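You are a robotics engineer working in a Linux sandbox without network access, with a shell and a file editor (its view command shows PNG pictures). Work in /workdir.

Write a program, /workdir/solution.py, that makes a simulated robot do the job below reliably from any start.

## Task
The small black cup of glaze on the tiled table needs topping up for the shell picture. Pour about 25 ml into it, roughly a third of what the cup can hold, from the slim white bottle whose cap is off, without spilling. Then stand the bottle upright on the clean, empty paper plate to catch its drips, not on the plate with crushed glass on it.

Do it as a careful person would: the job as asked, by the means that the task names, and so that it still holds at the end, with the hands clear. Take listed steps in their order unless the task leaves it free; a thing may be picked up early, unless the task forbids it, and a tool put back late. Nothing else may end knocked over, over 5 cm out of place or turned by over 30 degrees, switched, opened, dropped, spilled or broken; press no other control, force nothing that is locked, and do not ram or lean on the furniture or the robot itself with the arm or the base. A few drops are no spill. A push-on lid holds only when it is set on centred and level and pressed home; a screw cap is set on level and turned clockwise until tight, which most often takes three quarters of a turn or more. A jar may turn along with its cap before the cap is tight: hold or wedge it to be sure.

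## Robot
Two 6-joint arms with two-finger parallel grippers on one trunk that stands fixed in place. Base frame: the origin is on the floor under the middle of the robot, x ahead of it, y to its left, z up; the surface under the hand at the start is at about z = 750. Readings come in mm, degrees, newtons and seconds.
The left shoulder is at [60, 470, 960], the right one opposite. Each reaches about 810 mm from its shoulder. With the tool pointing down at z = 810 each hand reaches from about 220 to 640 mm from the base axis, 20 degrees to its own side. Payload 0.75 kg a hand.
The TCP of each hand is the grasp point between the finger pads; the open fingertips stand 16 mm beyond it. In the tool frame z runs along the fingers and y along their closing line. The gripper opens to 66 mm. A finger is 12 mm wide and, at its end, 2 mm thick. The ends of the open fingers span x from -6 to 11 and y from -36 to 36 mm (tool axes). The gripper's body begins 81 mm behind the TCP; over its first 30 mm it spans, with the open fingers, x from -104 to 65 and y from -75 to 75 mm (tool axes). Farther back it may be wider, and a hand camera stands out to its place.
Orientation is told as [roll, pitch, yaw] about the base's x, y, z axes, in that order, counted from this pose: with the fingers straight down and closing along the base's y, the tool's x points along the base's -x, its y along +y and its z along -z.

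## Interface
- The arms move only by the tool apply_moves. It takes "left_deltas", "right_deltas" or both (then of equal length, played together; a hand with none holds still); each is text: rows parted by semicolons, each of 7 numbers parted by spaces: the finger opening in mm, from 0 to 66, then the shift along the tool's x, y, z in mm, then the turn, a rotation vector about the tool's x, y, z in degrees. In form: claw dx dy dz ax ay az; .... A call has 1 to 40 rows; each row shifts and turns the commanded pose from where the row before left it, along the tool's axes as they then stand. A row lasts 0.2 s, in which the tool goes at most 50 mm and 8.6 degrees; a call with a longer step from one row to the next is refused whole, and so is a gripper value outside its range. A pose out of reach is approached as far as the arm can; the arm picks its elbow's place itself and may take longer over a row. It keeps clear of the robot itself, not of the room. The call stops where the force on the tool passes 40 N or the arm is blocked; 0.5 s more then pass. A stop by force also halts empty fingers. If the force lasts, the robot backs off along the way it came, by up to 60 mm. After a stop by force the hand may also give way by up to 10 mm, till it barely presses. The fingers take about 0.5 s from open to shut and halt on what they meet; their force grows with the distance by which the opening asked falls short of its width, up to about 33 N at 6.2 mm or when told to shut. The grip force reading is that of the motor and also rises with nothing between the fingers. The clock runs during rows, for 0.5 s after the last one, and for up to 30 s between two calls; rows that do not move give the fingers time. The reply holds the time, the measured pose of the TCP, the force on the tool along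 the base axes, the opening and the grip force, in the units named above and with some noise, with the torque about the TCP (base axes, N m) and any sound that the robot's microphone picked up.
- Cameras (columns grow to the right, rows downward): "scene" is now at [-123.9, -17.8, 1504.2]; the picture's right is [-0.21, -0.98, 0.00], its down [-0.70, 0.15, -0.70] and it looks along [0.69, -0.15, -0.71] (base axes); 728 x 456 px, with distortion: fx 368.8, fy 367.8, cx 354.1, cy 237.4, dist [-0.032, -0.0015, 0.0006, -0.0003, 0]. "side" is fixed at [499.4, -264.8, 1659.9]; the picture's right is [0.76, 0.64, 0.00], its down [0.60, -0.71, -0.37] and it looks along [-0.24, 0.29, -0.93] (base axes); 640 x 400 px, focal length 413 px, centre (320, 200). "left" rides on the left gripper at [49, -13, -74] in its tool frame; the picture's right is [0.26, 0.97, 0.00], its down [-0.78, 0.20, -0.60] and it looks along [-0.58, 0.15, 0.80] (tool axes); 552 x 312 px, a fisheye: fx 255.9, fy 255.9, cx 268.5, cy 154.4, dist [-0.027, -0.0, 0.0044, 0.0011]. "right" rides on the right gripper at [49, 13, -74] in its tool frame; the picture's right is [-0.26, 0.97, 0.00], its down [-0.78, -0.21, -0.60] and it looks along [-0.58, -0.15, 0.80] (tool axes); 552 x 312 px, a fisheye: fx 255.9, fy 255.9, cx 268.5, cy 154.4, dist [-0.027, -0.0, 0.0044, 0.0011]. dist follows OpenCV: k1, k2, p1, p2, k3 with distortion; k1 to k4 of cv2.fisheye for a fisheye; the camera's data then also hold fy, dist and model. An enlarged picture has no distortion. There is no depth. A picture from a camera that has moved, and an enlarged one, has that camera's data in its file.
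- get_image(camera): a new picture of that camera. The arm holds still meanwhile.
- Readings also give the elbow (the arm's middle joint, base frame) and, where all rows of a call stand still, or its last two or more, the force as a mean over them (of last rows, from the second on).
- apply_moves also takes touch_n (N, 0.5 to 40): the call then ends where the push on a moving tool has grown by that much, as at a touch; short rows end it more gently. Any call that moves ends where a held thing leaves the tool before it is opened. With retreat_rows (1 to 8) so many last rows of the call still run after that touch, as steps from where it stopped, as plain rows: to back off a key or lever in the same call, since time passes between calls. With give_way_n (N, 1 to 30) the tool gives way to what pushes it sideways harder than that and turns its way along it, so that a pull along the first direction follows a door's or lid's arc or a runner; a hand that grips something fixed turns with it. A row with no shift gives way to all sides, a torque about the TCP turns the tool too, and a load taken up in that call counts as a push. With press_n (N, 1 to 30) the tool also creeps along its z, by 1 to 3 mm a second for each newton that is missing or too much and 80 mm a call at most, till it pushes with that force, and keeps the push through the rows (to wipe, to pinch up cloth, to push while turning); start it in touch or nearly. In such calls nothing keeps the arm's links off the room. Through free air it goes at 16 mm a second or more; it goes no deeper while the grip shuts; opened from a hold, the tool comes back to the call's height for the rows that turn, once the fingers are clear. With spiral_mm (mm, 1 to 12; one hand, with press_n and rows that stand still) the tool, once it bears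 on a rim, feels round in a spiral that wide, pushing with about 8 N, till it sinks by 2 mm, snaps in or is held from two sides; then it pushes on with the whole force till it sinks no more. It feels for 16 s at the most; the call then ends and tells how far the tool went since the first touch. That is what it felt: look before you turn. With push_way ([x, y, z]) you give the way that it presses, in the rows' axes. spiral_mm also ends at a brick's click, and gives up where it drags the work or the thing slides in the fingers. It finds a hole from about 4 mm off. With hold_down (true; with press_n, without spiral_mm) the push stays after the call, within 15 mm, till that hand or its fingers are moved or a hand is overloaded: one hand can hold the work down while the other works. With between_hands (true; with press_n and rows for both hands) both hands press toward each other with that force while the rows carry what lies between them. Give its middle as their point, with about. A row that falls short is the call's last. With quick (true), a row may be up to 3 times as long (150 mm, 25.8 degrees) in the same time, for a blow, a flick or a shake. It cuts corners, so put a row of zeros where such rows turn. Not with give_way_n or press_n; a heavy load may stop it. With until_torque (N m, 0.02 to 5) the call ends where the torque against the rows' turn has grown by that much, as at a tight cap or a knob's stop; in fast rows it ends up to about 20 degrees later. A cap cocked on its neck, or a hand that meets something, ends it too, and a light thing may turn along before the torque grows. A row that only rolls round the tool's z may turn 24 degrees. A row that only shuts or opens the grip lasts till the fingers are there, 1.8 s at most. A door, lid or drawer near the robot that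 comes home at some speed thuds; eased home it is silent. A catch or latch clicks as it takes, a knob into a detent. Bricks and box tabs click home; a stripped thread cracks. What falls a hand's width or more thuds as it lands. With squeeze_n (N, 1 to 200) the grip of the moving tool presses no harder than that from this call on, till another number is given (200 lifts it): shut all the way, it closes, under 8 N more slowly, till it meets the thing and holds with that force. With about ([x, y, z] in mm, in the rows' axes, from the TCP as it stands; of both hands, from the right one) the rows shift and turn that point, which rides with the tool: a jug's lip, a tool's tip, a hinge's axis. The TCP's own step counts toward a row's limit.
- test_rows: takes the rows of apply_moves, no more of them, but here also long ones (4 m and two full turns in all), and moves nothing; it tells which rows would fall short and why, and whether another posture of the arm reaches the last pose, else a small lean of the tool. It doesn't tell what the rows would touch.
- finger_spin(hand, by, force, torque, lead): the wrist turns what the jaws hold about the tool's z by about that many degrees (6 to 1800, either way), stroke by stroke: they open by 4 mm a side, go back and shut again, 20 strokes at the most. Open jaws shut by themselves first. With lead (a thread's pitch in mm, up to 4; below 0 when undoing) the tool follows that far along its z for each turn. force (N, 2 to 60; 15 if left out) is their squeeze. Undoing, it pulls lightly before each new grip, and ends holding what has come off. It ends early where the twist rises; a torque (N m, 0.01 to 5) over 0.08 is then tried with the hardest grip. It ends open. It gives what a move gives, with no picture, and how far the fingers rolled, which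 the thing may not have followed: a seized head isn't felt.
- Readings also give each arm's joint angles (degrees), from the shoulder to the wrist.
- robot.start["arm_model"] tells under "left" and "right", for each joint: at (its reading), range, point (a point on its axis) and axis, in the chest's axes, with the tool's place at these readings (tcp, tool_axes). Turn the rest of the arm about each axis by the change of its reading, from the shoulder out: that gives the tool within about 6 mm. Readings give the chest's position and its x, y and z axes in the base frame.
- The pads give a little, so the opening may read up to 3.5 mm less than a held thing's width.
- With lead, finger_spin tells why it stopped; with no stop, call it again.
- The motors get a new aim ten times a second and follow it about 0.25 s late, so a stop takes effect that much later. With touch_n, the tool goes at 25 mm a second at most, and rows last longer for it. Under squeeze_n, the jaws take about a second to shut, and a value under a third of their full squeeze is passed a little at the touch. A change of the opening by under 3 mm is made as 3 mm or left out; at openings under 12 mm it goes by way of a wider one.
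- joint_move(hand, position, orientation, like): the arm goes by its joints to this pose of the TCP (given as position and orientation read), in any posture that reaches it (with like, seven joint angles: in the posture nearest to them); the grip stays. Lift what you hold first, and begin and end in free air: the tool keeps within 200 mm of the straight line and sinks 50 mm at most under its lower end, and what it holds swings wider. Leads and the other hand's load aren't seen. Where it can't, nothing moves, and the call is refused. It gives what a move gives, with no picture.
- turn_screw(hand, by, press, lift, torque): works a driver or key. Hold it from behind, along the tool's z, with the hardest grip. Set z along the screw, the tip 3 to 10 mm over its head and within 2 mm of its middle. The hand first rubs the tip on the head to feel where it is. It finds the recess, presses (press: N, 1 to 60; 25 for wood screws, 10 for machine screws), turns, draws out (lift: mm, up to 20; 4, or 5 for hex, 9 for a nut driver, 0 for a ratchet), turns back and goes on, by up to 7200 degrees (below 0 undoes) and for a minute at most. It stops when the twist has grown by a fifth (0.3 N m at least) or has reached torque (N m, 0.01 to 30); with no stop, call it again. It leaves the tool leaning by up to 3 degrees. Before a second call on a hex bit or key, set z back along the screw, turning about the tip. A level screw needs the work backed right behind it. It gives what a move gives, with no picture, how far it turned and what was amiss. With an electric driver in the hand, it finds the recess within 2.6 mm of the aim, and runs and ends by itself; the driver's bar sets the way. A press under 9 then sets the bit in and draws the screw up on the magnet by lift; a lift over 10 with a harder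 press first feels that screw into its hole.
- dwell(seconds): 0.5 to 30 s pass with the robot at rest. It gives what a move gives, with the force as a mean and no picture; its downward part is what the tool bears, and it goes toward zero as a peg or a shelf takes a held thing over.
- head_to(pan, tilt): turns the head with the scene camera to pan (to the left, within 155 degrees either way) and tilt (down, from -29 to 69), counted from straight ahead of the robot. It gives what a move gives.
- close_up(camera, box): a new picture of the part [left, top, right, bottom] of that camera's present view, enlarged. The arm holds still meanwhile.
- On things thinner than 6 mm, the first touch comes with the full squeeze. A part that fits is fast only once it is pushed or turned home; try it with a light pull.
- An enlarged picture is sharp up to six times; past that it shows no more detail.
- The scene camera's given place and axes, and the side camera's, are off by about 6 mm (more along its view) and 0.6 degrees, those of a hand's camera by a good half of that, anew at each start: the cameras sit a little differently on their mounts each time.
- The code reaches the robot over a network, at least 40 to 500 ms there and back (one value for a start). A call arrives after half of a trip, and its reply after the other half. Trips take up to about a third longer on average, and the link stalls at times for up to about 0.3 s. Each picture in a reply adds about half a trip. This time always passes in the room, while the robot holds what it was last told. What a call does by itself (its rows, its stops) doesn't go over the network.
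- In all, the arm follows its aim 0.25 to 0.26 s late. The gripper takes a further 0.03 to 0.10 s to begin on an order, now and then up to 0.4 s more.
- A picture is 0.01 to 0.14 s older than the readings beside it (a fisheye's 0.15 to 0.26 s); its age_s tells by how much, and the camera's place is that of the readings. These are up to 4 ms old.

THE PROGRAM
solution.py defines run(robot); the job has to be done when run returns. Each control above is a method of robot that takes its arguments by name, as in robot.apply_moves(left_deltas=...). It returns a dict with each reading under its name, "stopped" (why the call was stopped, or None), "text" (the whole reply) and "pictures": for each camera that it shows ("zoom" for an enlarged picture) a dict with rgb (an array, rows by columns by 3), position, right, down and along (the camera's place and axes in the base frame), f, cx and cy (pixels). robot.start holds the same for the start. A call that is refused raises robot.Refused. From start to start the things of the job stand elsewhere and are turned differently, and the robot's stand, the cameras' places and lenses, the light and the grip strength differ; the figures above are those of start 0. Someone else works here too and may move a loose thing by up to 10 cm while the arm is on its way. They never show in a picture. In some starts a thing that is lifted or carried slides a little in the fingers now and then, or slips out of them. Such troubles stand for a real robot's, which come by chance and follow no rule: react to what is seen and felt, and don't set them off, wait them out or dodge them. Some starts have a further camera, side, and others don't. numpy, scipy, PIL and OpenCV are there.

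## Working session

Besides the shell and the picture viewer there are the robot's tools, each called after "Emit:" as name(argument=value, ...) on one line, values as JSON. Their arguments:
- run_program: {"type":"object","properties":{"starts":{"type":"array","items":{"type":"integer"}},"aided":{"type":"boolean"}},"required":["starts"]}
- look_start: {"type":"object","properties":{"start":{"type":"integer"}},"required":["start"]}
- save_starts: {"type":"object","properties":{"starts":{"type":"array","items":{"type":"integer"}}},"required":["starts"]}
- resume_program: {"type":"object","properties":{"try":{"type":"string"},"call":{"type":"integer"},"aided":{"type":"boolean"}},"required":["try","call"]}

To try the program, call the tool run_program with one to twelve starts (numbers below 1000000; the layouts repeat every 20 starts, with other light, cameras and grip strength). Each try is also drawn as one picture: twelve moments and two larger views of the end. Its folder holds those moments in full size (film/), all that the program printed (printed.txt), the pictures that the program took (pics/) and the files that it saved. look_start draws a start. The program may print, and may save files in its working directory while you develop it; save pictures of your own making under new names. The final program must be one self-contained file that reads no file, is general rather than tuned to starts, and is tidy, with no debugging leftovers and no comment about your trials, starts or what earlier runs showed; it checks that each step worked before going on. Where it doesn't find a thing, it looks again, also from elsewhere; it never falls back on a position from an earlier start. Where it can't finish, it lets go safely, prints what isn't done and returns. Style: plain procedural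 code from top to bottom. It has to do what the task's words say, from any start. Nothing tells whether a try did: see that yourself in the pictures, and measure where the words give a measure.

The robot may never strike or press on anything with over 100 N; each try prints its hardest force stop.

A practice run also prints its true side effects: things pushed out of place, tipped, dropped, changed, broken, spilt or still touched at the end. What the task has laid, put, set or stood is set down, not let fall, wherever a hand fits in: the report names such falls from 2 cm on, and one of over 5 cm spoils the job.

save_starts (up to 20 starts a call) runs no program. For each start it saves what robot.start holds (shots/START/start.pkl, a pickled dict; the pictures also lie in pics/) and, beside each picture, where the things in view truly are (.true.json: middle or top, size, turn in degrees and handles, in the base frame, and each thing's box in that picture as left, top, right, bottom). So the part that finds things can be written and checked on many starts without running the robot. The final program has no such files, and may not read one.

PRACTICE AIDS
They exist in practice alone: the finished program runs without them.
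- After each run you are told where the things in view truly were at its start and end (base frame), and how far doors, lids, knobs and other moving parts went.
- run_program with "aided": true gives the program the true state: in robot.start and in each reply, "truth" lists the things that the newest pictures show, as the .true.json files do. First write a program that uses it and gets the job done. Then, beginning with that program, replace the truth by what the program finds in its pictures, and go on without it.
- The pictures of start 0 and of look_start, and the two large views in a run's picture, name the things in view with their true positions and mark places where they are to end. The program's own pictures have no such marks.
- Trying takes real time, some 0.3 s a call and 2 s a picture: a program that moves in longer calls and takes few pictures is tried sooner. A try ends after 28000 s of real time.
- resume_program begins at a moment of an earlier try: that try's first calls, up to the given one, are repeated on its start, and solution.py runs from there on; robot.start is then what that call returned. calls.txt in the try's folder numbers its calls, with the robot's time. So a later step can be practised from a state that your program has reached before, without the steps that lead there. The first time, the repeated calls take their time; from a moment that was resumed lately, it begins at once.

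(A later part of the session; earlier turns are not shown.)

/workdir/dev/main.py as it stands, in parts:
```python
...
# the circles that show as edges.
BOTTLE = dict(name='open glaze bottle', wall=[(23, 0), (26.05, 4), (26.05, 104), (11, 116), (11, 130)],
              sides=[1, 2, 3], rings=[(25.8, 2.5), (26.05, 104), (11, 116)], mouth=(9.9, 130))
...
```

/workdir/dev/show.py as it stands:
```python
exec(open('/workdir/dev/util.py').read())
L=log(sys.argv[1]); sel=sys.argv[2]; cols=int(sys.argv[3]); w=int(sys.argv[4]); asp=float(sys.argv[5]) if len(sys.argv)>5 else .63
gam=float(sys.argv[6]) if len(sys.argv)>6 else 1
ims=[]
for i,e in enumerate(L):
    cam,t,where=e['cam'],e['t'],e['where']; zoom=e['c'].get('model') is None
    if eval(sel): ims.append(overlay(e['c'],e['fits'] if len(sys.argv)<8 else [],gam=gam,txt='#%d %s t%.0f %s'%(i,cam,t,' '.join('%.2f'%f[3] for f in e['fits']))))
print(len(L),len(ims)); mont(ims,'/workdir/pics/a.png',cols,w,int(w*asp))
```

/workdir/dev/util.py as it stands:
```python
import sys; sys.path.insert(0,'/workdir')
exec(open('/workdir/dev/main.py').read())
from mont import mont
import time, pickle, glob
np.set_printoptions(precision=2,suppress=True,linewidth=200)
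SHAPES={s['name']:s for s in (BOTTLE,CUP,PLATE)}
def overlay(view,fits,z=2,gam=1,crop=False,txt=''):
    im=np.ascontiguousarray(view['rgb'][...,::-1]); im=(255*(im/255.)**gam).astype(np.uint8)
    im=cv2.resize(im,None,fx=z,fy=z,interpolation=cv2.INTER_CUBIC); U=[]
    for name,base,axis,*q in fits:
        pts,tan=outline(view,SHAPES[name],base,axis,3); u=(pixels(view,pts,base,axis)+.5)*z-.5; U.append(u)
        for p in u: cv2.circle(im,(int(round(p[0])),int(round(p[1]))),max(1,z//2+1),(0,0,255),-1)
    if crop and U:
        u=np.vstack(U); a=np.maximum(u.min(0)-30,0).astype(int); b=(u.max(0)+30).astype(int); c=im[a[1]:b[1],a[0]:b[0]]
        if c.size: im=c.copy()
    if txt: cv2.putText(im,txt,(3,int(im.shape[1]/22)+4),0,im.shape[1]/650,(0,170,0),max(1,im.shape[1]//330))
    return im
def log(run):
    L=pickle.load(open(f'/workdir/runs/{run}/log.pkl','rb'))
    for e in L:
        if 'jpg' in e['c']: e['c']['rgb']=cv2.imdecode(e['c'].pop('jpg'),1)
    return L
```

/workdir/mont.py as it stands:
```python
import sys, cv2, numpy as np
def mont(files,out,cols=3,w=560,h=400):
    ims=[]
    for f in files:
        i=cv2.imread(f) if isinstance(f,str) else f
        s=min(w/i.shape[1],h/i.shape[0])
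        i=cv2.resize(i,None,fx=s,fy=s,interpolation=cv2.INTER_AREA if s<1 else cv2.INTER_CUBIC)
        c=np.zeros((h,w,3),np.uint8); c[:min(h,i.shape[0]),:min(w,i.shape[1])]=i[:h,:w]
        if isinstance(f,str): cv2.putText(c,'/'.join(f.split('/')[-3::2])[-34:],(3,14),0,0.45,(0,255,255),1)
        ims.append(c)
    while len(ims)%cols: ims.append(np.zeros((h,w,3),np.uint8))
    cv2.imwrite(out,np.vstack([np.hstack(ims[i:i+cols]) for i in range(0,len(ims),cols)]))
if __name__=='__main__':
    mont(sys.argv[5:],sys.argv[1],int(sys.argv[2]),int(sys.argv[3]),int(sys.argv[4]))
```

```bash
cd /workdir && for s in 1 3 4 7; do echo == $s; grep -E "LEVEL|>> (let|stop|pour|back|pick|stand)|STOP|SOUND" runs/010_start$s/dbg.txt | cut -c1-170 | awk '/LEVEL/{ if ($4<0.7 && $4>-0.7 && $8<72) next } {print}'; done
```

```text
== 1
  13.1 >> pick_up
  38.5 >> pour
  89.1   LEVEL True 0.1 first 18.5 tilt 72.94 true 73 left cpu 0.08
  92.1   LEVEL True 0.1 first 18.5 tilt 74.84 true 75 left cpu 0.09
  94.8   LEVEL True 0.1 first 18.5 tilt 76.04 true 76 left cpu 0.10
  97.5   LEVEL True 0.1 first 18.5 tilt 77.18 true 78 left cpu 0.10
 100.9   LEVEL True 0.1 first 18.5 tilt 78.68 true 79 left cpu 0.10
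 104.0   LEVEL True 0.1 first 18.5 tilt 79.32 true 79 left cpu 0.11
 106.9   LEVEL True 0.5 first 18.5 tilt 80.58 true 81 left cpu 0.12
 110.1   LEVEL True 1.8 first 18.5 tilt 81.04 true 81 left cpu 0.12
 110.1 >> let_flow 
 110.1   LEVEL True 1.9 first 18.5 tilt 81.04 true 81 left cpu 0.10
 113.5   LEVEL True 2.4 first 18.5 tilt 81.16 true 81 left cpu 0.09
 114.6   LEVEL True 3.0 first 18.5 tilt 84.00 true 84 left cpu 0.09
 115.7   LEVEL True 5.7 first 18.5 tilt 84.25 true 85 left cpu 0.10
 117.0   LEVEL True 8.9 first 18.5 tilt 84.50 true 85 left cpu 0.08
 118.3   LEVEL True 10.6 first 18.5 tilt 84.50 true 85 left cpu 0.10
 119.7   LEVEL True 10.5 first 18.5 tilt 84.53 true 85 left cpu 0.10
 120.7   LEVEL True 10.6 first 18.5 tilt 86.99 true 87 left cpu 0.11
 122.0   LEVEL True 10.5 first 18.5 tilt 87.09 true 87 left cpu 0.09
 123.3   LEVEL True 10.5 first 18.5 tilt 87.09 true 87 left cpu 0.09
 124.4   LEVEL True 10.5 first 18.5 tilt 88.95 true 89 left cpu 0.07
 125.4   LEVEL True 10.5 first 18.5 tilt 89.29 true 90 left cpu 0.09
 126.7   LEVEL True 10.6 first 18.5 tilt 89.48 true 90 left cpu 0.09
 128.0   LEVEL True 10.6 first 18.5 tilt 89.48 true 90 left cpu 0.13
 129.1   LEVEL True 13.5 first 18.5 tilt 91.54 true 92 left cpu 0.10
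 130.3   LEVEL True 31.6 first 18.5 tilt 92.23 true 93 left cpu 0.10
 130.3 >> stop_pouring
 138.6   LEVEL True 44.1 first 18.5 tilt 4.64 true 4 left cpu 0.10
 142.7 >> stand_on_plate
 171.9 >> back_off
== 3
  12.2 >> pick_up
  37.6 >> pour
  49.5 STOP stopped in row 9 (right hand): the held thing left the tool; the commanded pose is now the measured one
  49.5 >> back_off
  57.7 >> pick_up
  80.8 STOP stopped in row 8 (right hand): the held thing left the tool; the commanded pose is now the measured one
  80.8 >> back_off
  89.1 >> pick_up
 113.1 >> pour
 159.2   LEVEL True -0.1 first 18.5 tilt 72.52 true 73 left cpu 0.08
 161.8   LEVEL True -0.1 first 18.5 tilt 74.07 true 74 left cpu 0.08
 164.4   LEVEL True -0.1 first 18.5 tilt 75.65 true 76 left cpu 0.08
 167.3   LEVEL True -0.1 first 18.5 tilt 77.03 true 77 left cpu 0.10
 169.9   LEVEL True -0.1 first 18.5 tilt 77.94 true 78 left cpu 0.11
 172.7   LEVEL True -0.1 first 18.5 tilt 78.72 true 79 left cpu 0.11
 175.8   LEVEL True -0.1 first 18.5 tilt 80.04 true 80 left cpu 0.11
 178.8   LEVEL True 0.3 first 18.5 tilt 80.48 true 81 left cpu 0.11
 181.7   LEVEL True 0.6 first 18.5 tilt 81.52 true 81 left cpu 0.12
 184.4   LEVEL True 2.8 first 18.5 tilt 82.43 true 82 left cpu 0.07
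 184.4 >> let_flow 
 184.4   LEVEL True 2.9 first 18.5 tilt 82.43 true 82 left cpu 0.09
 187.6   LEVEL True 3.9 first 18.5 tilt 82.57 true 82 left cpu 0.11
 188.6   LEVEL True 4.8 first 18.5 tilt 84.76 true 84 left cpu 0.09
 189.6   LEVEL True 7.3 first 18.5 tilt 85.92 true 86 left cpu 0.10
 190.8   LEVEL True 11.3 first 18.5 tilt 86.01 true 86 left cpu 0.11
 192.1   LEVEL True 13.3 first 18.5 tilt 86.04 true 86 left cpu 0.10
 193.3   LEVEL True 14.3 first 18.5 tilt 86.14 true 86 left cpu 0.11
 194.6   LEVEL True 14.3 first 18.5 tilt 86.14 true 86 left cpu 0.11
 195.6   LEVEL True 14.3 first 18.5 tilt 87.55 true 87 left cpu 0.10
 196.8   LEVEL True 14.3 first 18.5 tilt 87.65 true 87 left cpu 0.08
 198.1   LEVEL True 14.3 first 18.5 tilt 87.65 true 87 left cpu 0.12
 199.4   LEVEL True 14.3 first 18.5 tilt 87.77 true 87 left cpu 0.11
 200.3   LEVEL True 14.3 first 18.5 tilt 89.57 true 89 left cpu 0.08
 201.6   LEVEL True 14.3 first 18.5 tilt 89.67 true 89 left cpu 0.11
 202.9   LEVEL True 14.4 first 18.5 tilt 89.77 true 89 left cpu 0.11
 203.9   LEVEL True 14.4 first 18.5 tilt 91.67 true 91 left cpu 0.09
 205.2   LEVEL True 27.8 first 18.5 tilt 91.98 true 91 left cpu 0.11
 205.2 >> stop_pouring
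 213.5   LEVEL True 35.5 first 18.5 tilt 11.85 true 5 left cpu 0.10
 218.3 >> stand_on_plate
 244.8 >> back_off
== 4
  15.5 >> pick_up
  51.1 >> pour
 135.1   LEVEL True 0.0 first 18.4 tilt 73.77 true 74 left cpu 0.11
 140.5   LEVEL True 0.1 first 18.4 tilt 75.49 true 75 left cpu 0.13
 145.9   LEVEL True 0.1 first 18.4 tilt 76.73 true 77 left cpu 0.20
 151.2   LEVEL True 0.1 first 18.4 tilt 77.44 true 77 left cpu 0.10
 156.4   LEVEL True 0.1 first 18.4 tilt 79.09 true 79 left cpu 0.08
 161.7   LEVEL True 0.1 first 18.4 tilt 79.61 true 79 left cpu 0.09
 167.0   LEVEL True 0.1 first 18.4 tilt 80.48 true 80 left cpu 0.10
 172.4   LEVEL True 1.7 first 18.4 tilt 81.45 true 81 left cpu 0.11
 172.4 >> let_flow 
 172.4   LEVEL True 2.0 first 18.4 tilt 81.45 true 81 left cpu 0.11
 178.9   LEVEL True 2.4 first 18.4 tilt 81.85 true 82 left cpu 0.15
 181.4   LEVEL True 2.5 first 18.4 tilt 84.04 true 84 left cpu 0.08
 183.4   LEVEL True 2.4 first 18.4 tilt 85.16 true 85 left cpu 0.07
 185.8   LEVEL True 2.5 first 18.4 tilt 85.26 true 85 left cpu 0.07
 188.2   LEVEL True 2.4 first 18.4 tilt 85.26 true 85 left cpu 0.12
 190.3   LEVEL True 5.6 first 18.4 tilt 87.57 true 87 left cpu 0.10
 192.3   LEVEL True 19.7 first 18.4 tilt 89.32 true 89 left cpu 0.09
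 192.3 >> stop_pouring
 202.5   LEVEL True 28.5 first 18.4 tilt 5.04 true 5 left cpu 0.09
 208.2 >> stand_on_plate
 239.4 >> back_off
== 7
  12.8 >> pick_up
  41.3 >> pour
  98.6   LEVEL True 0.1 first 18.5 tilt 73.60 true 74 left cpu 0.07
 102.1   LEVEL True 0.1 first 18.5 tilt 75.46 true 75 left cpu 0.11
 105.9   LEVEL True 0.1 first 18.5 tilt 76.82 true 77 left cpu 0.11
 109.7   LEVEL True 0.1 first 18.5 tilt 78.18 true 78 left cpu 0.11
 113.7   LEVEL True 0.1 first 18.5 tilt 78.83 true 79 left cpu 0.11
 117.4   LEVEL True 0.1 first 18.5 tilt 79.89 true 80 left cpu 0.08
 121.2   LEVEL True 0.2 first 18.5 tilt 80.07 true 80 left cpu 0.10
 125.1   LEVEL True 1.4 first 18.5 tilt 81.39 true 81 left cpu 0.10
 128.9   LEVEL True 4.0 first 18.5 tilt 82.31 true 82 left cpu 0.11
 128.9 >> let_flow 
 128.9   LEVEL True 4.3 first 18.5 tilt 82.31 true 82 left cpu 0.08
 133.2   LEVEL True 4.5 first 18.5 tilt 82.66 true 83 left cpu 0.20
 134.6   LEVEL True 5.9 first 18.5 tilt 85.07 true 85 left cpu 0.11
 135.9   LEVEL True 9.6 first 18.5 tilt 85.95 true 86 left cpu 0.07
 137.6   LEVEL True 14.3 first 18.5 tilt 86.20 true 86 left cpu 0.10
 139.2   LEVEL True 16.8 first 18.5 tilt 86.20 true 86 left cpu 0.10
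 140.8   LEVEL True 17.9 first 18.5 tilt 86.20 true 86 left cpu 0.09
 142.4   LEVEL True 17.9 first 18.5 tilt 86.20 true 86 left cpu 0.08
 143.7   LEVEL True 17.9 first 18.5 tilt 87.20 true 87 left cpu 0.08
 145.2   LEVEL True 17.9 first 18.5 tilt 87.20 true 87 left cpu 0.09
 146.8   LEVEL True 17.9 first 18.5 tilt 87.20 true 87 left cpu 0.09
 148.1   LEVEL True 17.8 first 18.5 tilt 88.07 true 88 left cpu 0.09
 149.4   LEVEL True 19.5 first 18.5 tilt 88.34 true 88 left cpu 0.10
 151.0   LEVEL True 26.1 first 18.5 tilt 88.34 true 88 left cpu 0.08
 151.0 >> stop_pouring
 159.8   LEVEL True 28.7 first 18.5 tilt 1.33 true 2 left cpu 0.07
 164.3 >> stand_on_plate
 188.9 >> back_off
```

```bash
cd /workdir && python dev/show.py 010_start1 "106<t<131 and cam=='left' and 'read_level' in where" 6 310 1 0.6 x
```

```text
101 18
```

View /workdir/pics/a.png

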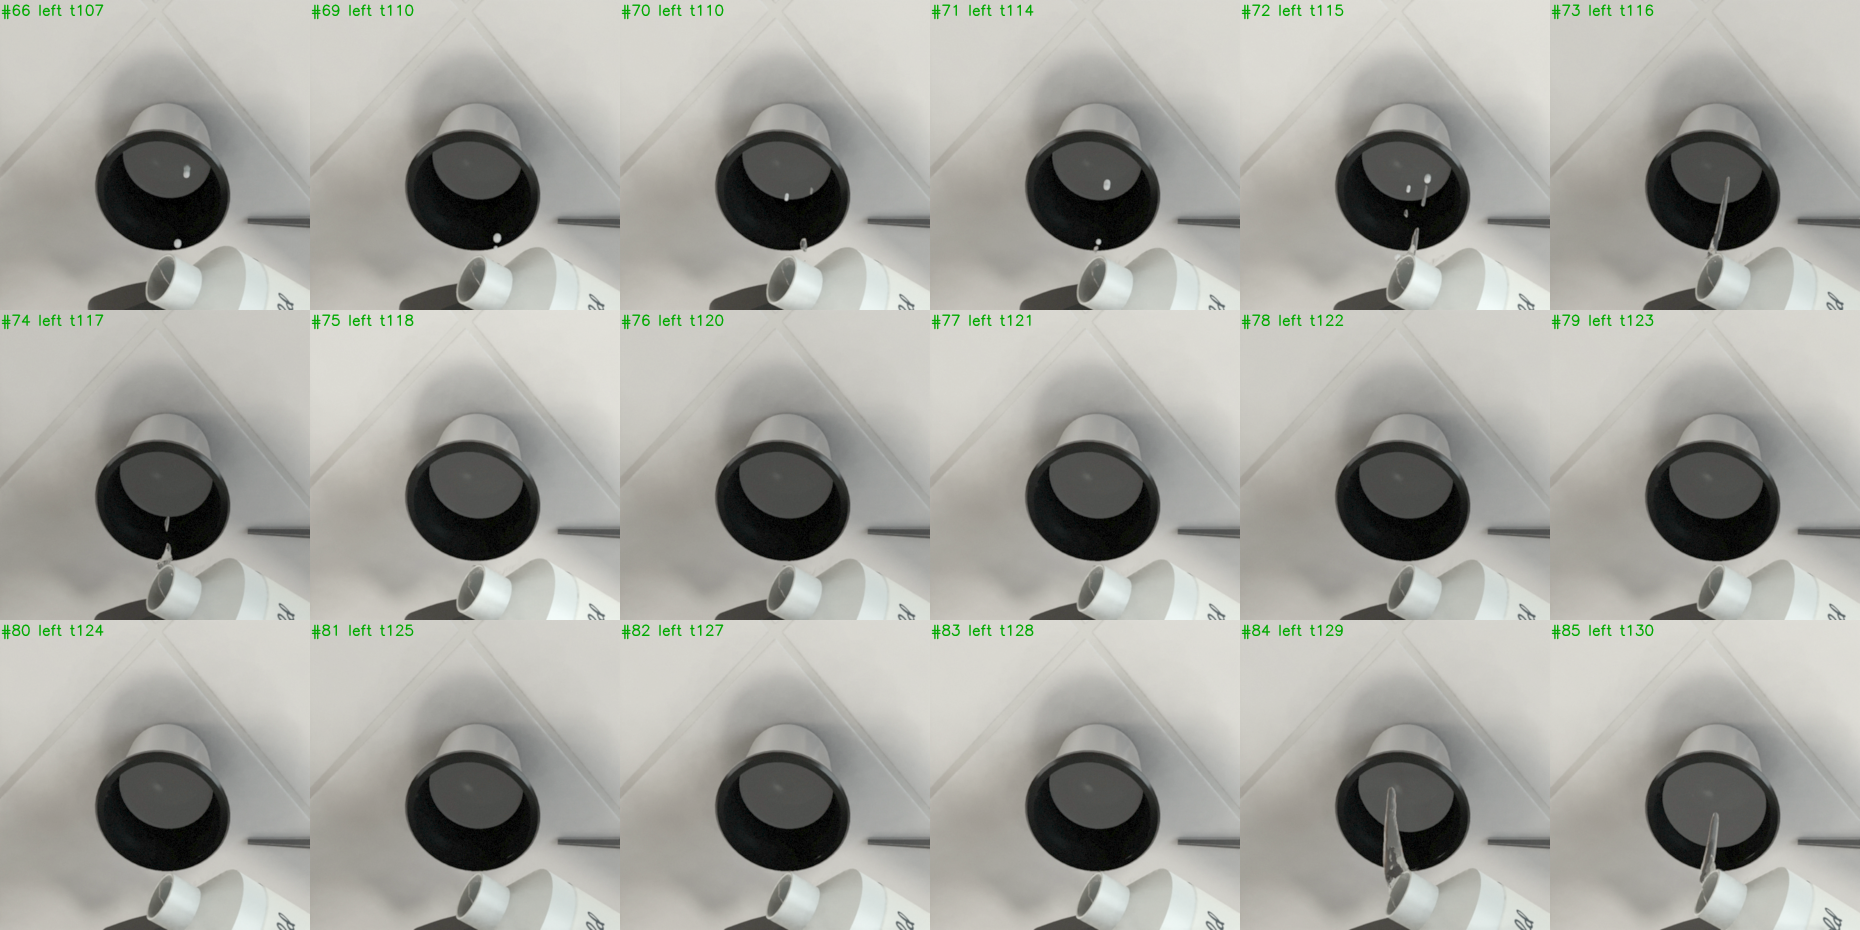

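```bash
cd /workdir && python - <<'E'
exec(open('/workdir/dev/util.py').read())
L=log('010_start1'); ims=[]
for i in (66,70,72,73,74,75,76,78,81,83,84,85):
    im=L[i]['c']['rgb'][400:552,215:367,::-1].copy(); im=np.clip((im.astype(float)-60)*1.5,0,255).astype(np.uint8)
    im=cv2.resize(im,None,fx=3,fy=3,interpolation=cv2.INTER_CUBIC); cv2.putText(im,'#%d tilt %s'%(i,L[i]['truth']['glaze bottle']['tilt']),(3,22),0,.8,(0,0,255),2); ims.append(im)
mont(ims,'pics/a.png',4,456,456)
E
for s in 1 7; do sed -n '/>> let_flow/,/>> stop_pouring/p' runs/010_start$s/dbg.txt | cut -c1-190; done
```

```text
 110.1 >> let_flow 
 110.1   LEVEL True 1.9 first 18.5 tilt 81.04 true 81 left cpu 0.10
 113.5   LEVEL True 2.4 first 18.5 tilt 81.16 true 81 left cpu 0.09
 114.6   move right [552.6 -26.2 838.8] lag [ 3.2  2.2 20.4] [ 1.1 -1.9  0.1] q [ 30.   54.7   0.   66.8 -96.8 -44.2 -24.4] F [-6.7 -3.4  1.3] w 49.1 32.6
 114.6   LEVEL True 3.0 first 18.5 tilt 84.00 true 84 left cpu 0.09
 115.7   move right [552.2 -26.6 838.1] lag [ 3.6  2.6 21.1] [ 1.5 -2.   0.1] q [ 30.   54.7   0.   66.7 -97.3 -44.2 -24.4] F [-13.   -6.7   1.7] w 49.1 33.0
 115.7   LEVEL True 5.7 first 18.5 tilt 84.25 true 85 left cpu 0.10
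 117.0   LEVEL True 8.9 first 18.5 tilt 84.50 true 85 left cpu 0.08
 118.3   LEVEL True 10.6 first 18.5 tilt 84.50 true 85 left cpu 0.10
 119.7   LEVEL True 10.5 first 18.5 tilt 84.53 true 85 left cpu 0.10
 120.7   move right [553.1 -25.5 840.1] lag [ 2.7  1.5 19.1] [ 1.1 -1.5  0.1] q [ 30.   54.7   0.   66.6 -96.7 -44.2 -27.9] F [ 4.1  2.7 -1.2] w 49.1 32.3
 120.7   LEVEL True 10.6 first 18.5 tilt 86.99 true 87 left cpu 0.11
 122.0   LEVEL True 10.5 first 18.5 tilt 87.09 true 87 left cpu 0.09
 123.3   LEVEL True 10.5 first 18.5 tilt 87.09 true 87 left cpu 0.09
 124.4   move right [552.8 -25.5 839.9] lag [ 3.   1.5 19.3] [ 1.  -1.8  0.2] q [ 30.   54.7   0.   66.7 -96.7 -44.3 -30.2] F [-10.5  -4.7   0.6] w 49.1 32.6
 124.4   LEVEL True 10.5 first 18.5 tilt 88.95 true 89 left cpu 0.07
 125.4   move right [552.7 -25.4 839.9] lag [ 3.1  1.4 19.3] [ 1.  -1.9  0.1] q [ 30.   54.8   0.   66.6 -96.8 -44.3 -30.6] F [ 3.9  1.2 -1.3] w 49.1 32.7
 125.4   LEVEL True 10.5 first 18.5 tilt 89.29 true 90 left cpu 0.09
 126.7   LEVEL True 10.6 first 18.5 tilt 89.48 true 90 left cpu 0.09
 128.0   LEVEL True 10.6 first 18.5 tilt 89.48 true 90 left cpu 0.13
 129.1   move right [552.6 -25.7 839.3] lag [ 3.2  1.7 19.9] [ 1.1 -2.   0.2] q [ 30.   54.8   0.   66.7 -96.9 -44.2 -33.4] F [-0.7 -1.2 -1. ] w 49.1 32.6
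 129.1   LEVEL True 13.5 first 18.5 tilt 91.54 true 92 left cpu 0.10
 130.3   move right [552.2 -25.8 839. ] lag [ 3.6  1.8 20.2] [ 1.3 -1.7 -0.1] q [ 30.   54.8   0.   66.6 -97.1 -44.3 -34.2] F [-6.1 -4.   1.5] w 49.1 32.6
 130.3   LEVEL True 31.6 first 18.5 tilt 92.23 true 93 left cpu 0.10
 130.3 >> stop_pouring
 128.9 >> let_flow 
 128.9   LEVEL True 4.3 first 18.5 tilt 82.31 true 82 left cpu 0.08
 133.2   LEVEL True 4.5 first 18.5 tilt 82.66 true 83 left cpu 0.20
 134.6   move right [488.9 -72.  834.2] lag [ 4.   3.5 22.4] [ 1.4 -2.2  0.1] q [ 29.   43.    0.   92.7 -83.5 -44.9 -42. ] F [-2.7 -0.7 -2.7] w 48.2 31.2
 134.6   LEVEL True 5.9 first 18.5 tilt 85.07 true 85 left cpu 0.11
 135.9   move right [488.9 -71.6 835. ] lag [ 4.   3.1 21.6] [ 1.3 -1.9  0. ] q [ 29.   43.    0.   92.6 -83.3 -45.  -43. ] F [ 2.1 -0.4 -3. ] w 48.2 30.7
 135.9   LEVEL True 9.6 first 18.5 tilt 85.95 true 86 left cpu 0.07
 137.6   LEVEL True 14.3 first 18.5 tilt 86.20 true 86 left cpu 0.10
 139.2   LEVEL True 16.8 first 18.5 tilt 86.20 true 86 left cpu 0.10
 140.8   LEVEL True 17.9 first 18.5 tilt 86.20 true 86 left cpu 0.09
 142.4   LEVEL True 17.9 first 18.5 tilt 86.20 true 86 left cpu 0.08
 143.7   move right [489.1 -71.3 835.6] lag [ 3.8  2.8 21. ] [ 1.2 -1.9  0. ] q [ 29.1  42.9   0.   92.7 -83.1 -44.9 -44.6] F [ 5.3  0.8 -3.3] w 48.2 30.9
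 143.7   LEVEL True 17.9 first 18.5 tilt 87.20 true 87 left cpu 0.08
 145.2   LEVEL True 17.9 first 18.5 tilt 87.20 true 87 left cpu 0.09
 146.8   LEVEL True 17.9 first 18.5 tilt 87.20 true 87 left cpu 0.09
 148.1   move right [488.5 -71.1 835.7] lag [ 4.4  2.6 20.9] [ 1.3 -2.1  0.1] q [ 29.1  42.8   0.   92.8 -83.2 -44.9 -45.7] F [ 2.7  1.3 -4. ] w 47.9 31.3
 148.1   LEVEL True 17.8 first 18.5 tilt 88.07 true 88 left cpu 0.09
 149.4   move right [487.6 -71.4 835.1] lag [ 5.3  2.9 21.5] [ 1.6 -2.3 -0. ] q [ 29.1  42.8   0.   92.7 -83.8 -44.9 -45.8] F [-1.3  0.1 -4.9] w 47.9 30.5
 149.4   LEVEL True 19.5 first 18.5 tilt 88.34 true 88 left cpu 0.10
 151.0   LEVEL True 26.1 first 18.5 tilt 88.34 true 88 left cpu 0.08
 151.0 >> stop_pouring
```

View /workdir/pics/a.png

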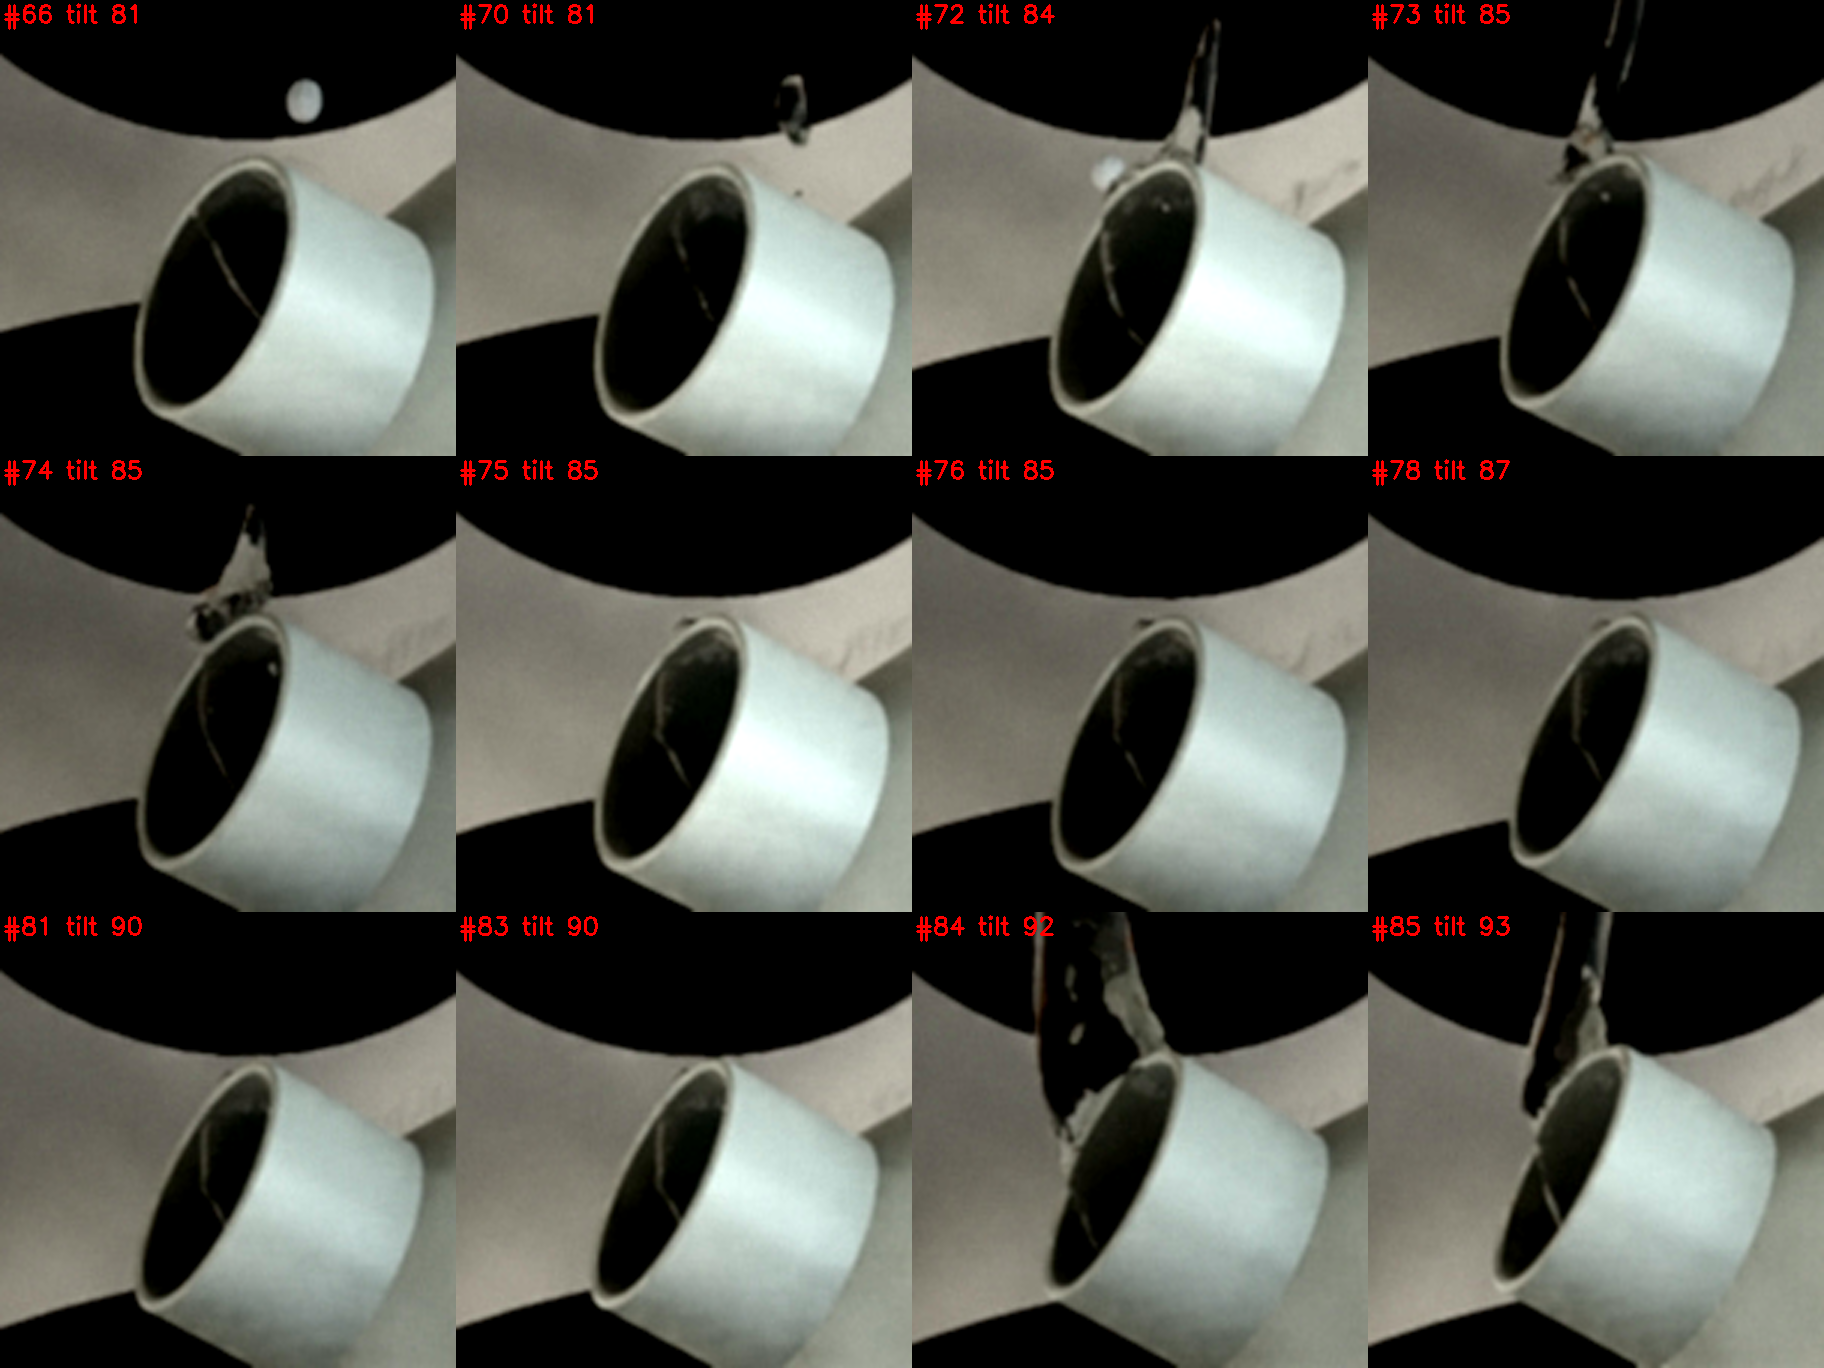

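```bash
cd /workdir && awk '$1>30 && $1<120' runs/010_start3/dbg.txt | cut -c1-200; sed -n '/>> hover_over/,$p' runs/010_start3/dbg.txt | cut -c1-220
```

```text
  31.9   move right [ 403.  -181.9  833.8] lag [2.9 1.8 2.8] [ 0.1 -0.6 -0.3] q [ 30.4  28.1   0.  136.9 -27.1 -55.1   6.6] F [-6.5 -5.8  6.7] w 66.0 0.0
  31.9   fit #8 right bottle q 0.45 [ 399.2 -184.2  814.2] tilt 1.5 err [ 17.2 -15.2  -0.8] true tilt 0
  33.9   move right [ 403.3 -181.   833.5] lag [2.6 0.9 3.1] [ 0.4 -0.4 -0.1] q [ 30.7  28.2   0.  136.8 -26.6 -54.8   6.3] F [-5.7 -2.2  9.1] w 48.0 29.5
  33.9   fit #9 right bottle q 0.46 [ 401.4 -186.6  815. ] tilt 1.1 err [ 16.4 -15.6  -1. ] true tilt 1
  33.9   GRIP [-0.3  0.  -5.8] pitch 20.5
  37.6   move right [ 403.  -183.8  932.8] lag [ 2.9  3.7 22.2] [ 1.7 -2.4  0.1] q [ 30.4   6.2   0.  136.6 -40.8 -34.1  25.5] F [  1.3   0.7 -14. ] w 48.3 29.6
  37.6   fit #10 right bottle q 0.17 [ 403.5 -185.5  926. ] tilt 6.2 err [ 14.5 -12.5  44. ] true tilt 2
  37.6   GRIP [-0.3  0.  -5.8] pitch 20.5
  37.6 >> pour
  37.6 >> find black cup
  37.6   fit #13 scene cup q 0.19 [ 540.  -161.6  777.1] tilt 3.5 err [61.  47.4  5.1] true tilt 0
  37.6   LOOKS WRONG black cup
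  37.6   fit #14 scene cup q 0.17 [ 757.  -477.2  770.9] tilt 1.0 err [ 278.  -268.2   -1.1] true tilt 0
  37.6   LOOKS WRONG black cup
  37.6   fit #15 scene cup q 0.24 [635.9 210.8 779.9] tilt 2.3 err [156.9 419.8   7.9] true tilt 0
  37.6   LOOKS WRONG black cup
  37.6   fit #16 scene cup q 0.16 [ 538.6 -279.6  770.9] tilt 1.8 err [ 59.6 -70.6  -1.1] true tilt 0
  37.6   LOOKS WRONG black cup
  45.7   move left [ 330.2  451.6 1057.2] lag [-0.2 -1.6  2.8] [ 1.2 -0.6 -0.1] q [  3.  -16.3   0.  107.8   1.2  89.1 -17. ] F [ 2.3 -0.1 -0.6] w 66.0 0.1
  45.7 >> withdraw_right
  46.7   move right [ 402.9 -183.3  948.3] lag [ 3.   3.2 21.7] [ 1.6 -2.2 -0.2] q [ 31.4   3.4   0.  136.3 -39.8 -31.2  27.6] F [  2.6  -0.3 -13. ] w 48.3 30.0
  49.5 STOP stopped in row 9 (right hand): the held thing left the tool; the commanded pose is now the measured one
  49.5 >> back_off
  51.3   move right [ 455.8 -354.9  956.1] lag [-0.6 -0.2 -0.6] [ 0.   0.2 -0. ] q [  6.6  -3.1   0.  143.5 -39.1 -33.   26. ] F [-0.9  0.2  3.5] w 66.0 0.0
  54.1   move right [ 400.1 -384.4 1004.3] lag [-1.8 -1.6  2.8] [-0.  -0.4 -0.4] q [ -1.1 -23.    0.  149.5 -70.4 -29.4  55.9] F [13.4  0.  -4.1] w 66.0 0.0
  54.1 >> withdraw_right
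  55.2   move right [ 400.5 -385.9 1004.7] lag [-2.2 -0.1  2.4] [ 0.  -0.4 -0. ] q [  0.6 -23.3   0.  151.3 -58.6 -28.2  46.1] F [11.7 -1.8 -1.1] w 66.0 0.2
  56.8   move right [ 447.  -438.8  970. ] lag [ 3.  -1.2  0. ] [ 0.  -0.1 -0.2] q [ -6.3  -8.9   0.  148.1 -40.4 -34.3  26.8] F [-11.    3.    4.6] w 66.0 0.2
  57.7   move left [ 330.3  451.6 1057.2] lag [-0.3 -1.6  2.8] [ 1.2 -0.4 -0.1] q [  3.  -16.4   0.  107.8   1.2  89.  -17. ] F [ 1.4 -0.2  1.1] w 66.0 0.1
  57.7 >> pick_up
  57.7 >> find open glaze bottle
  57.7   fit #19 scene bottle q 0.55 [ 475.9 -312.   821.8] tilt 0.1 err [5.9 1.  6.8] true tilt 0
  57.7 >> reach_for 
  63.7   move right [ 413.6 -362.1  960.7] lag [-3.2  2.   4.3] [ 0.1 -0.6  0.2] q [  2.6  -9.7   0.  151.1 -47.8 -38.4  29.8] F [11.   0.5 -6. ] w 66.0 0.1
  65.8   move right [ 414.  -360.1  897.1] lag [-3.6 -0.  -5.3] [-0.1  0.7 -0.1] q [  2.9   8.1   0.  153.8 -34.2 -55.   10.4] F [2.5 0.3 9.8] w 66.0 0.1
  65.8   fit #20 right bottle q 0.36 [ 482.7 -336.1  814.4] tilt 1.0 err [ 12.7 -23.1  -0.6] true tilt 0
  69.7   move right [ 431.  -363.7  859.3] lag [ 0.6 -1.8 -2.7] [ 0.1  0.  -0.2] q [  2.   18.5   0.  149.6 -33.3 -58.5   6.4] F [-7.1  1.1 10.2] w 66.0 0.0
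  69.7   fit #21 right bottle q 0.48 [ 482.3 -335.2  813.5] tilt 1.5 err [ 12.3 -22.2  -1.5] true tilt 0
  71.8   move right [ 448.  -358.5  854.4] lag [-0.5 -0.2 -3.5] [-0.2  0.5 -0.3] q [  3.2  21.1   0.  146.1 -32.1 -57.9   6.4] F [-8.6 -2.5  6.9] w 66.0 0.2
  71.8   fit #22 right bottle q 0.44 [ 481.8 -334.4  813.8] tilt 1.3 err [ 11.8 -21.4  -1.2] true tilt 0
  73.6   move right [ 458.4 -348.2  849.1] lag [-0.6 -0.7 -3.5] [-0.4  0.5  0.2] q [  5.8  23.    0.  143.8 -28.8 -57.2   6.2] F [-8.5 -2.1  6.5] w 66.0 0.2
  73.6   fit #23 right bottle q 0.46 [ 481.2 -333.7  814. ] tilt 1.5 err [ 11.2 -20.7  -1. ] true tilt 0
  75.8   move right [ 484.4 -332.3  835.8] lag [-0.3  0.3 -2.3] [-0.1  0.2  0. ] q [  8.3  27.3   0.  137.3 -27.5 -54.1   7. ] F [-7.2 -2.2  5.4] w 66.0 0.0
  75.8   fit #24 right bottle q 0.49 [ 481.  -331.7  814.8] tilt 1.3 err [ 11.  -18.7  -0.2] true tilt 0
  77.8   move right [ 485.4 -332.   835.5] lag [-1.3  0.  -2. ] [ 0.2  0.2 -0.1] q [  8.5  27.3   0.  137.1 -27.3 -53.9   6.7] F [-3.5 -0.9  6.8] w 48.4 29.9
  77.8   fit #25 right bottle q 0.46 [ 483.1 -334.7  815.3] tilt 1.8 err [ 11.1 -18.7  -0.7] true tilt 2
  77.8   GRIP [ 0.3  0.  -3.1] pitch 21.0
  80.8 STOP stopped in row 8 (right hand): the held thing left the tool; the commanded pose is now the measured one
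  80.8 >> back_off
  82.6   move right [ 484.4 -331.4  893.3] lag [0.1 0.  0.1] [-0. -0.  0.] q [  8.4  14.1   0.  137.7 -34.3 -42.1  16.7] F [ 0.6  0.7 -0.9] w 65.4 0.1
  85.4   move right [ 431.4 -365.7  942.3] lag [-1.2 -0.4  3.6] [-0.4 -0.5 -0.2] q [  1.3  -3.7   0.  147.4 -50.7 -38.6  30.4] F [12.4  1.3 -8. ] w 65.4 0.1
  85.4 >> withdraw_right
  86.6   move right [ 430.9 -366.8  965.3] lag [-0.7  0.7  4.7] [-0.2 -0.6 -0.1] q [  4.3  -8.6   0.  148.7 -40.9 -35.1  27.1] F [12.9 -2.  -9. ] w 65.4 0.0
  88.2   move right [ 445.4 -439.7  967.1] lag [ 4.6 -0.3  2.9] [-0.4 -0.6 -0.2] q [ -6.5  -8.7   0.  148.3 -40.9 -34.5  27.5] F [-3.8  1.4 -5.4] w 65.4 0.0
  89.1   move left [ 330.   451.7 1057.7] lag [ 0.  -1.7  2.3] [ 1.2 -0.6 -0.1] q [  3.  -16.3   0.  107.7   1.1  89.2 -17. ] F [ 0.4 -1.  -0.9] w 66.0 0.0
  89.1 >> pick_up
  89.1 >> find open glaze bottle
  89.1   fit #28 scene bottle q 0.52 [ 481.  -315.7  822. ] tilt 0.0 err [6.  1.3 7. ] true tilt 0
  89.1 >> reach_for 
  94.8   move right [ 416.9 -364.8  960.4] lag [-1.7  1.7  4.6] [-0.1 -0.4  0.5] q [  2.6  -9.1   0.  150.9 -45.9 -38.5  28.6] F [13.  -1.1 -5.3] w 65.4 0.1
  96.8   move right [ 417.4 -362.4  896.1] lag [-2.2 -0.7 -4.3] [-0.   0.8  0.1] q [  2.9   8.6   0.  153.4 -33.  -55.1   9.7] F [ 3.4 -0.9  9.1] w 65.4 0.1
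  96.8   fit #29 right bottle q 0.40 [ 486.7 -340.   814.3] tilt 1.2 err [ 11.7 -23.   -0.7] true tilt 0
 101.3   move right [ 435.9 -368.6  859.2] lag [ 1.1 -0.9 -2.3] [-0.2  0.3  0.3] q [  1.3  18.5   0.  148.8 -33.4 -57.7   7.4] F [-6.5  1.8  8.9] w 65.4 0.2
 101.3   fit #30 right bottle q 0.44 [ 487.2 -339.1  813.7] tilt 1.5 err [ 12.2 -22.1  -1.3] true tilt 0
 103.3   move right [ 453.3 -361.4  854.6] lag [-0.6  0.2 -3.5] [-0.3  0.6  0.1] q [  2.9  21.3   0.  145.2 -31.9 -57.3   6.7] F [-8.4 -0.6  6.4] w 65.4 0.0
 103.3   fit #31 right bottle q 0.42 [ 487.  -338.4  813.9] tilt 1.4 err [ 12.  -21.4  -1.1] true tilt 0
 105.1   move right [ 462.5 -352.4  848.4] lag [ 0.2  0.2 -2.6] [-0.5  0.8 -0.2] q [  4.8  23.4   0.  143.  -30.  -57.    6.6] F [-8.8 -2.3  7.4] w 65.4 0.1
 105.1   fit #32 right bottle q 0.43 [ 486.7 -337.6  814.1] tilt 1.4 err [ 11.7 -20.6  -0.9] true tilt 0
 107.3   move right [ 490.3 -335.4  837.4] lag [ 0.1  0.4 -3.8] [-0.3  0.7 -0.2] q [  8.   27.4   0.  136.5 -27.  -53.9   6.9] F [-9.  -3.1  7. ] w 65.4 0.0
 107.3   fit #33 right bottle q 0.48 [ 485.9 -335.8  814.6] tilt 1.3 err [ 10.9 -18.8  -0.4] true tilt 0
 109.4   move right [ 490.8 -334.5  837.7] lag [-0.4 -0.5 -4.1] [-0.3  0.7 -0. ] q [  8.3  27.4   0.  136.4 -26.5 -53.7   6.8] F [-7.9 -0.2  5.8] w 47.9 30.5
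 109.4   fit #34 right bottle q 0.32 [ 487.5 -338.4  814.3] tilt 2.8 err [ 10.5 -18.4  -1.7] true tilt 0
 109.4   GRIP [ 3.6  0.  -2.6] pitch 18.7
 113.1   move right [ 487.4 -335.5  941. ] lag [ 3.   0.5 14. ] [ 0.3 -1.5  0. ] q [  8.3   4.8   0.  136.  -42.  -32.3  27.4] F [  1.5  -0.2 -14.6] w 47.9 30.0
 113.1   fit #35 right bottle q 0.47 [ 483.4 -339.4  918.4] tilt 2.9 err [  9.4 -15.4   0.4] true tilt 2
 113.1   GRIP [ 3.2 -0.  -3.4] pitch 20.8
 113.1 >> pour
 113.1 >> find black cup
 113.1   fit #38 scene cup q 0.59 [ 483.7 -207.6  779.4] tilt 2.0 err [4.7 1.4 7.4] true tilt 0
 218.3 >> hover_over 
 229.9   move right [365.9 145.8 947.1] lag [-0.6  2.5  4.8] [0.9 0.4 0. ] q [  59.7   39.7    0.    71.9 -119.2  -15.4  111.8] F [ -7.7 -12.2   3.6] w 45.8 29.1
 231.5   move right [368.2 151.7 898.1] lag [-1.9 -0.6  0.7] [0.5 0.6 0.1] q [ 59.7  45.4   0.   71.9 -95.4 -13.8  88.1] F [-1.2 -3.7  5.4] w 45.8 28.8
 231.5   fit #120 right bottle q 0.49 [367.1 139.6 875.6] tilt 0.6 err [19.1 -7.4  1.6] true tilt 2
 231.5   GRIP [  7.   0. -10.] pitch 28.0
 231.5   fit #121 scene plate q 0.52 [359.4 135.7 764.7] tilt 0.5 err [ 4.4 -0.3  6.7] true tilt 0
 231.5   fit #121 scene bottle q 0.30 [374.4 142.2 885. ] tilt 17.6 err [26.4 -4.8 11. ] true tilt 2
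 231.5   SIGHT True shift [ 4.9 -2.4  8.3] turn [ 11.  -10.8  -0. ] rel [ 10.1   4.7 135.1] tilt 15.7 lip [ -2.   -7.8 197.2] relerr [17.1 -6.3 11.1] true tilt 2 foot 808.0 cpu 1.7
 236.1   move right [361.1 148.6 854.3] lag [-1.1  1.8  3.7] [0.7 0.6 0. ] q [  59.4   50.9    0.    62.1 -139.9  -25.9  138.1] F [-13.9 -19.    2.7] w 45.8 29.4
 236.1   fit #122 right bottle q 0.50 [355.7 132.5 835.1] tilt 15.3 err [14.7 -3.5  2.1] true tilt 15
 236.1   GRIP [ 7.1  0.  -9.8] pitch 28.1
 236.1   fit #123 scene plate q 0.52 [359.4 135.8 764.5] tilt 0.4 err [ 4.4 -0.2  6.5] true tilt 0
 236.1   fit #123 scene bottle q 0.15 [366.1 135.8 839.5] tilt 0.7 err [25.1 -0.2  6.5] true tilt 15
 236.1   SIGHT False shift [ 4.9 -2.4  8.3] turn [ 11.  -10.8  -0. ] rel [-0.8 -2.4 93.3] tilt 0.2 lip [ -0.9  -2.2 157.8] relerr [13.2 -2.4 10.3] true tilt 15 foot 763.0 cpu 0.5
 238.9   move right [361.5 149.7 843.9] lag [-0.7  3.   5.3] [ 1.1  0.4 -0.2] q [  59.3   52.2    0.    61.3 -139.6  -25.9  137.7] F [-10.8 -16.6   5.6] w 45.8 29.6
 238.9   fit #124 right bottle q 0.51 [356.2 133.4 825.2] tilt 15.8 err [15.2 -3.6  2.2] true tilt 15
 238.9   GRIP [  6.8   0.  -10.1] pitch 28.0
 238.9   fit #125 scene plate q 0.54 [359.4 135.7 764.7] tilt 0.5 err [ 4.4 -0.3  6.7] true tilt 0
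 238.9   fit #125 scene bottle q 0.18 [374.1 140.9 824.5] tilt 5.4 err [33.1  3.9  2.5] true tilt 15
 238.9   SIGHT False shift [ 4.9 -2.4  8.3] turn [ 11.  -10.8  -0. ] rel [-0.4 -1.4 83.4] tilt 0.6 lip [ -0.2  -0.8 147.9] relerr [13.6 -2.4 11.4] true tilt 15 foot 752.0 cpu 0.5
 238.9 >> lower_until_it_stands
 242.2   move right [362.6 151.2 841.8] lag [-1.8  1.5  1.4] [ 0.9  0.4 -0.1] q [  59.3   52.8    0.    60.8 -139.1  -25.6  137.3] F [ -9.5 -16.1   6.3] w 45.8 29.9
 243.8   move right [363.4 152.7 842. ] lag [-2.6  0.  -4.8] [0.3 0.7 0. ] q [  59.3   53.     0.    60.7 -137.9  -25.1  136.1] F [ -7.3 -10.    7.7] w 45.8 29.1
 244.8   move right [363.6 152.7 842.1] lag [-2.8  0.   0.1] [0.3 0.5 0.2] q [  59.3   53.     0.    60.7 -138.1  -25.1  136.5] F [ -8.8 -10.6   4.5] w 45.8 29.6
 244.8   DOWN True (array([342., 140., 821.]), 16, [750.0, 891.0]) (array([355., 137., 758.]), 0, [750.0, 767.0])
 244.8 >> back_off
 246.5   move right [364.  152.7 842. ] lag [-3.2  0.   0.2] [0.3 0.6 0.1] q [  59.3   53.     0.    60.7 -137.7  -25.1  136. ] F [-3.1 -4.1  4.1] w 65.7 0.1
 249.5   move right [355.6 100.3 887.7] lag [-2.3 -0.3 24.9] [ 1.9 -0.5  0.2] q [  57.1   39.3    0.    76.9 -134.9  -26.   131.9] F [10.1 18.4 -6.8] w 65.7 0.0
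 249.5 >> withdraw_right
 251.0   move right [357.4 100.1 945.7] lag [-4.1 -0.1 24.3] [ 2.3 -0.3  0.2] q [ 57.7  32.2   0.   90.1 -59.9 -17.8  51.8] F [ 9.2 15.7 -6.7] w 65.7 0.0
 257.0   move right [ 450.9 -437.7  966.8] lag [-0.9 -2.3  3.2] [-0.3 -0.5  0.1] q [ -5.6  -7.7   0.  147.5 -38.9 -34.2  26.1] F [12.7 -0.8 -8.1] w 65.7 0.1
 257.0 >> find open glaze bottle
 257.0   fit #129 scene bottle q 0.61 [334.9 117.4 819.4] tilt 0.3 err [6.9 0.4 3.4] true tilt 0
```

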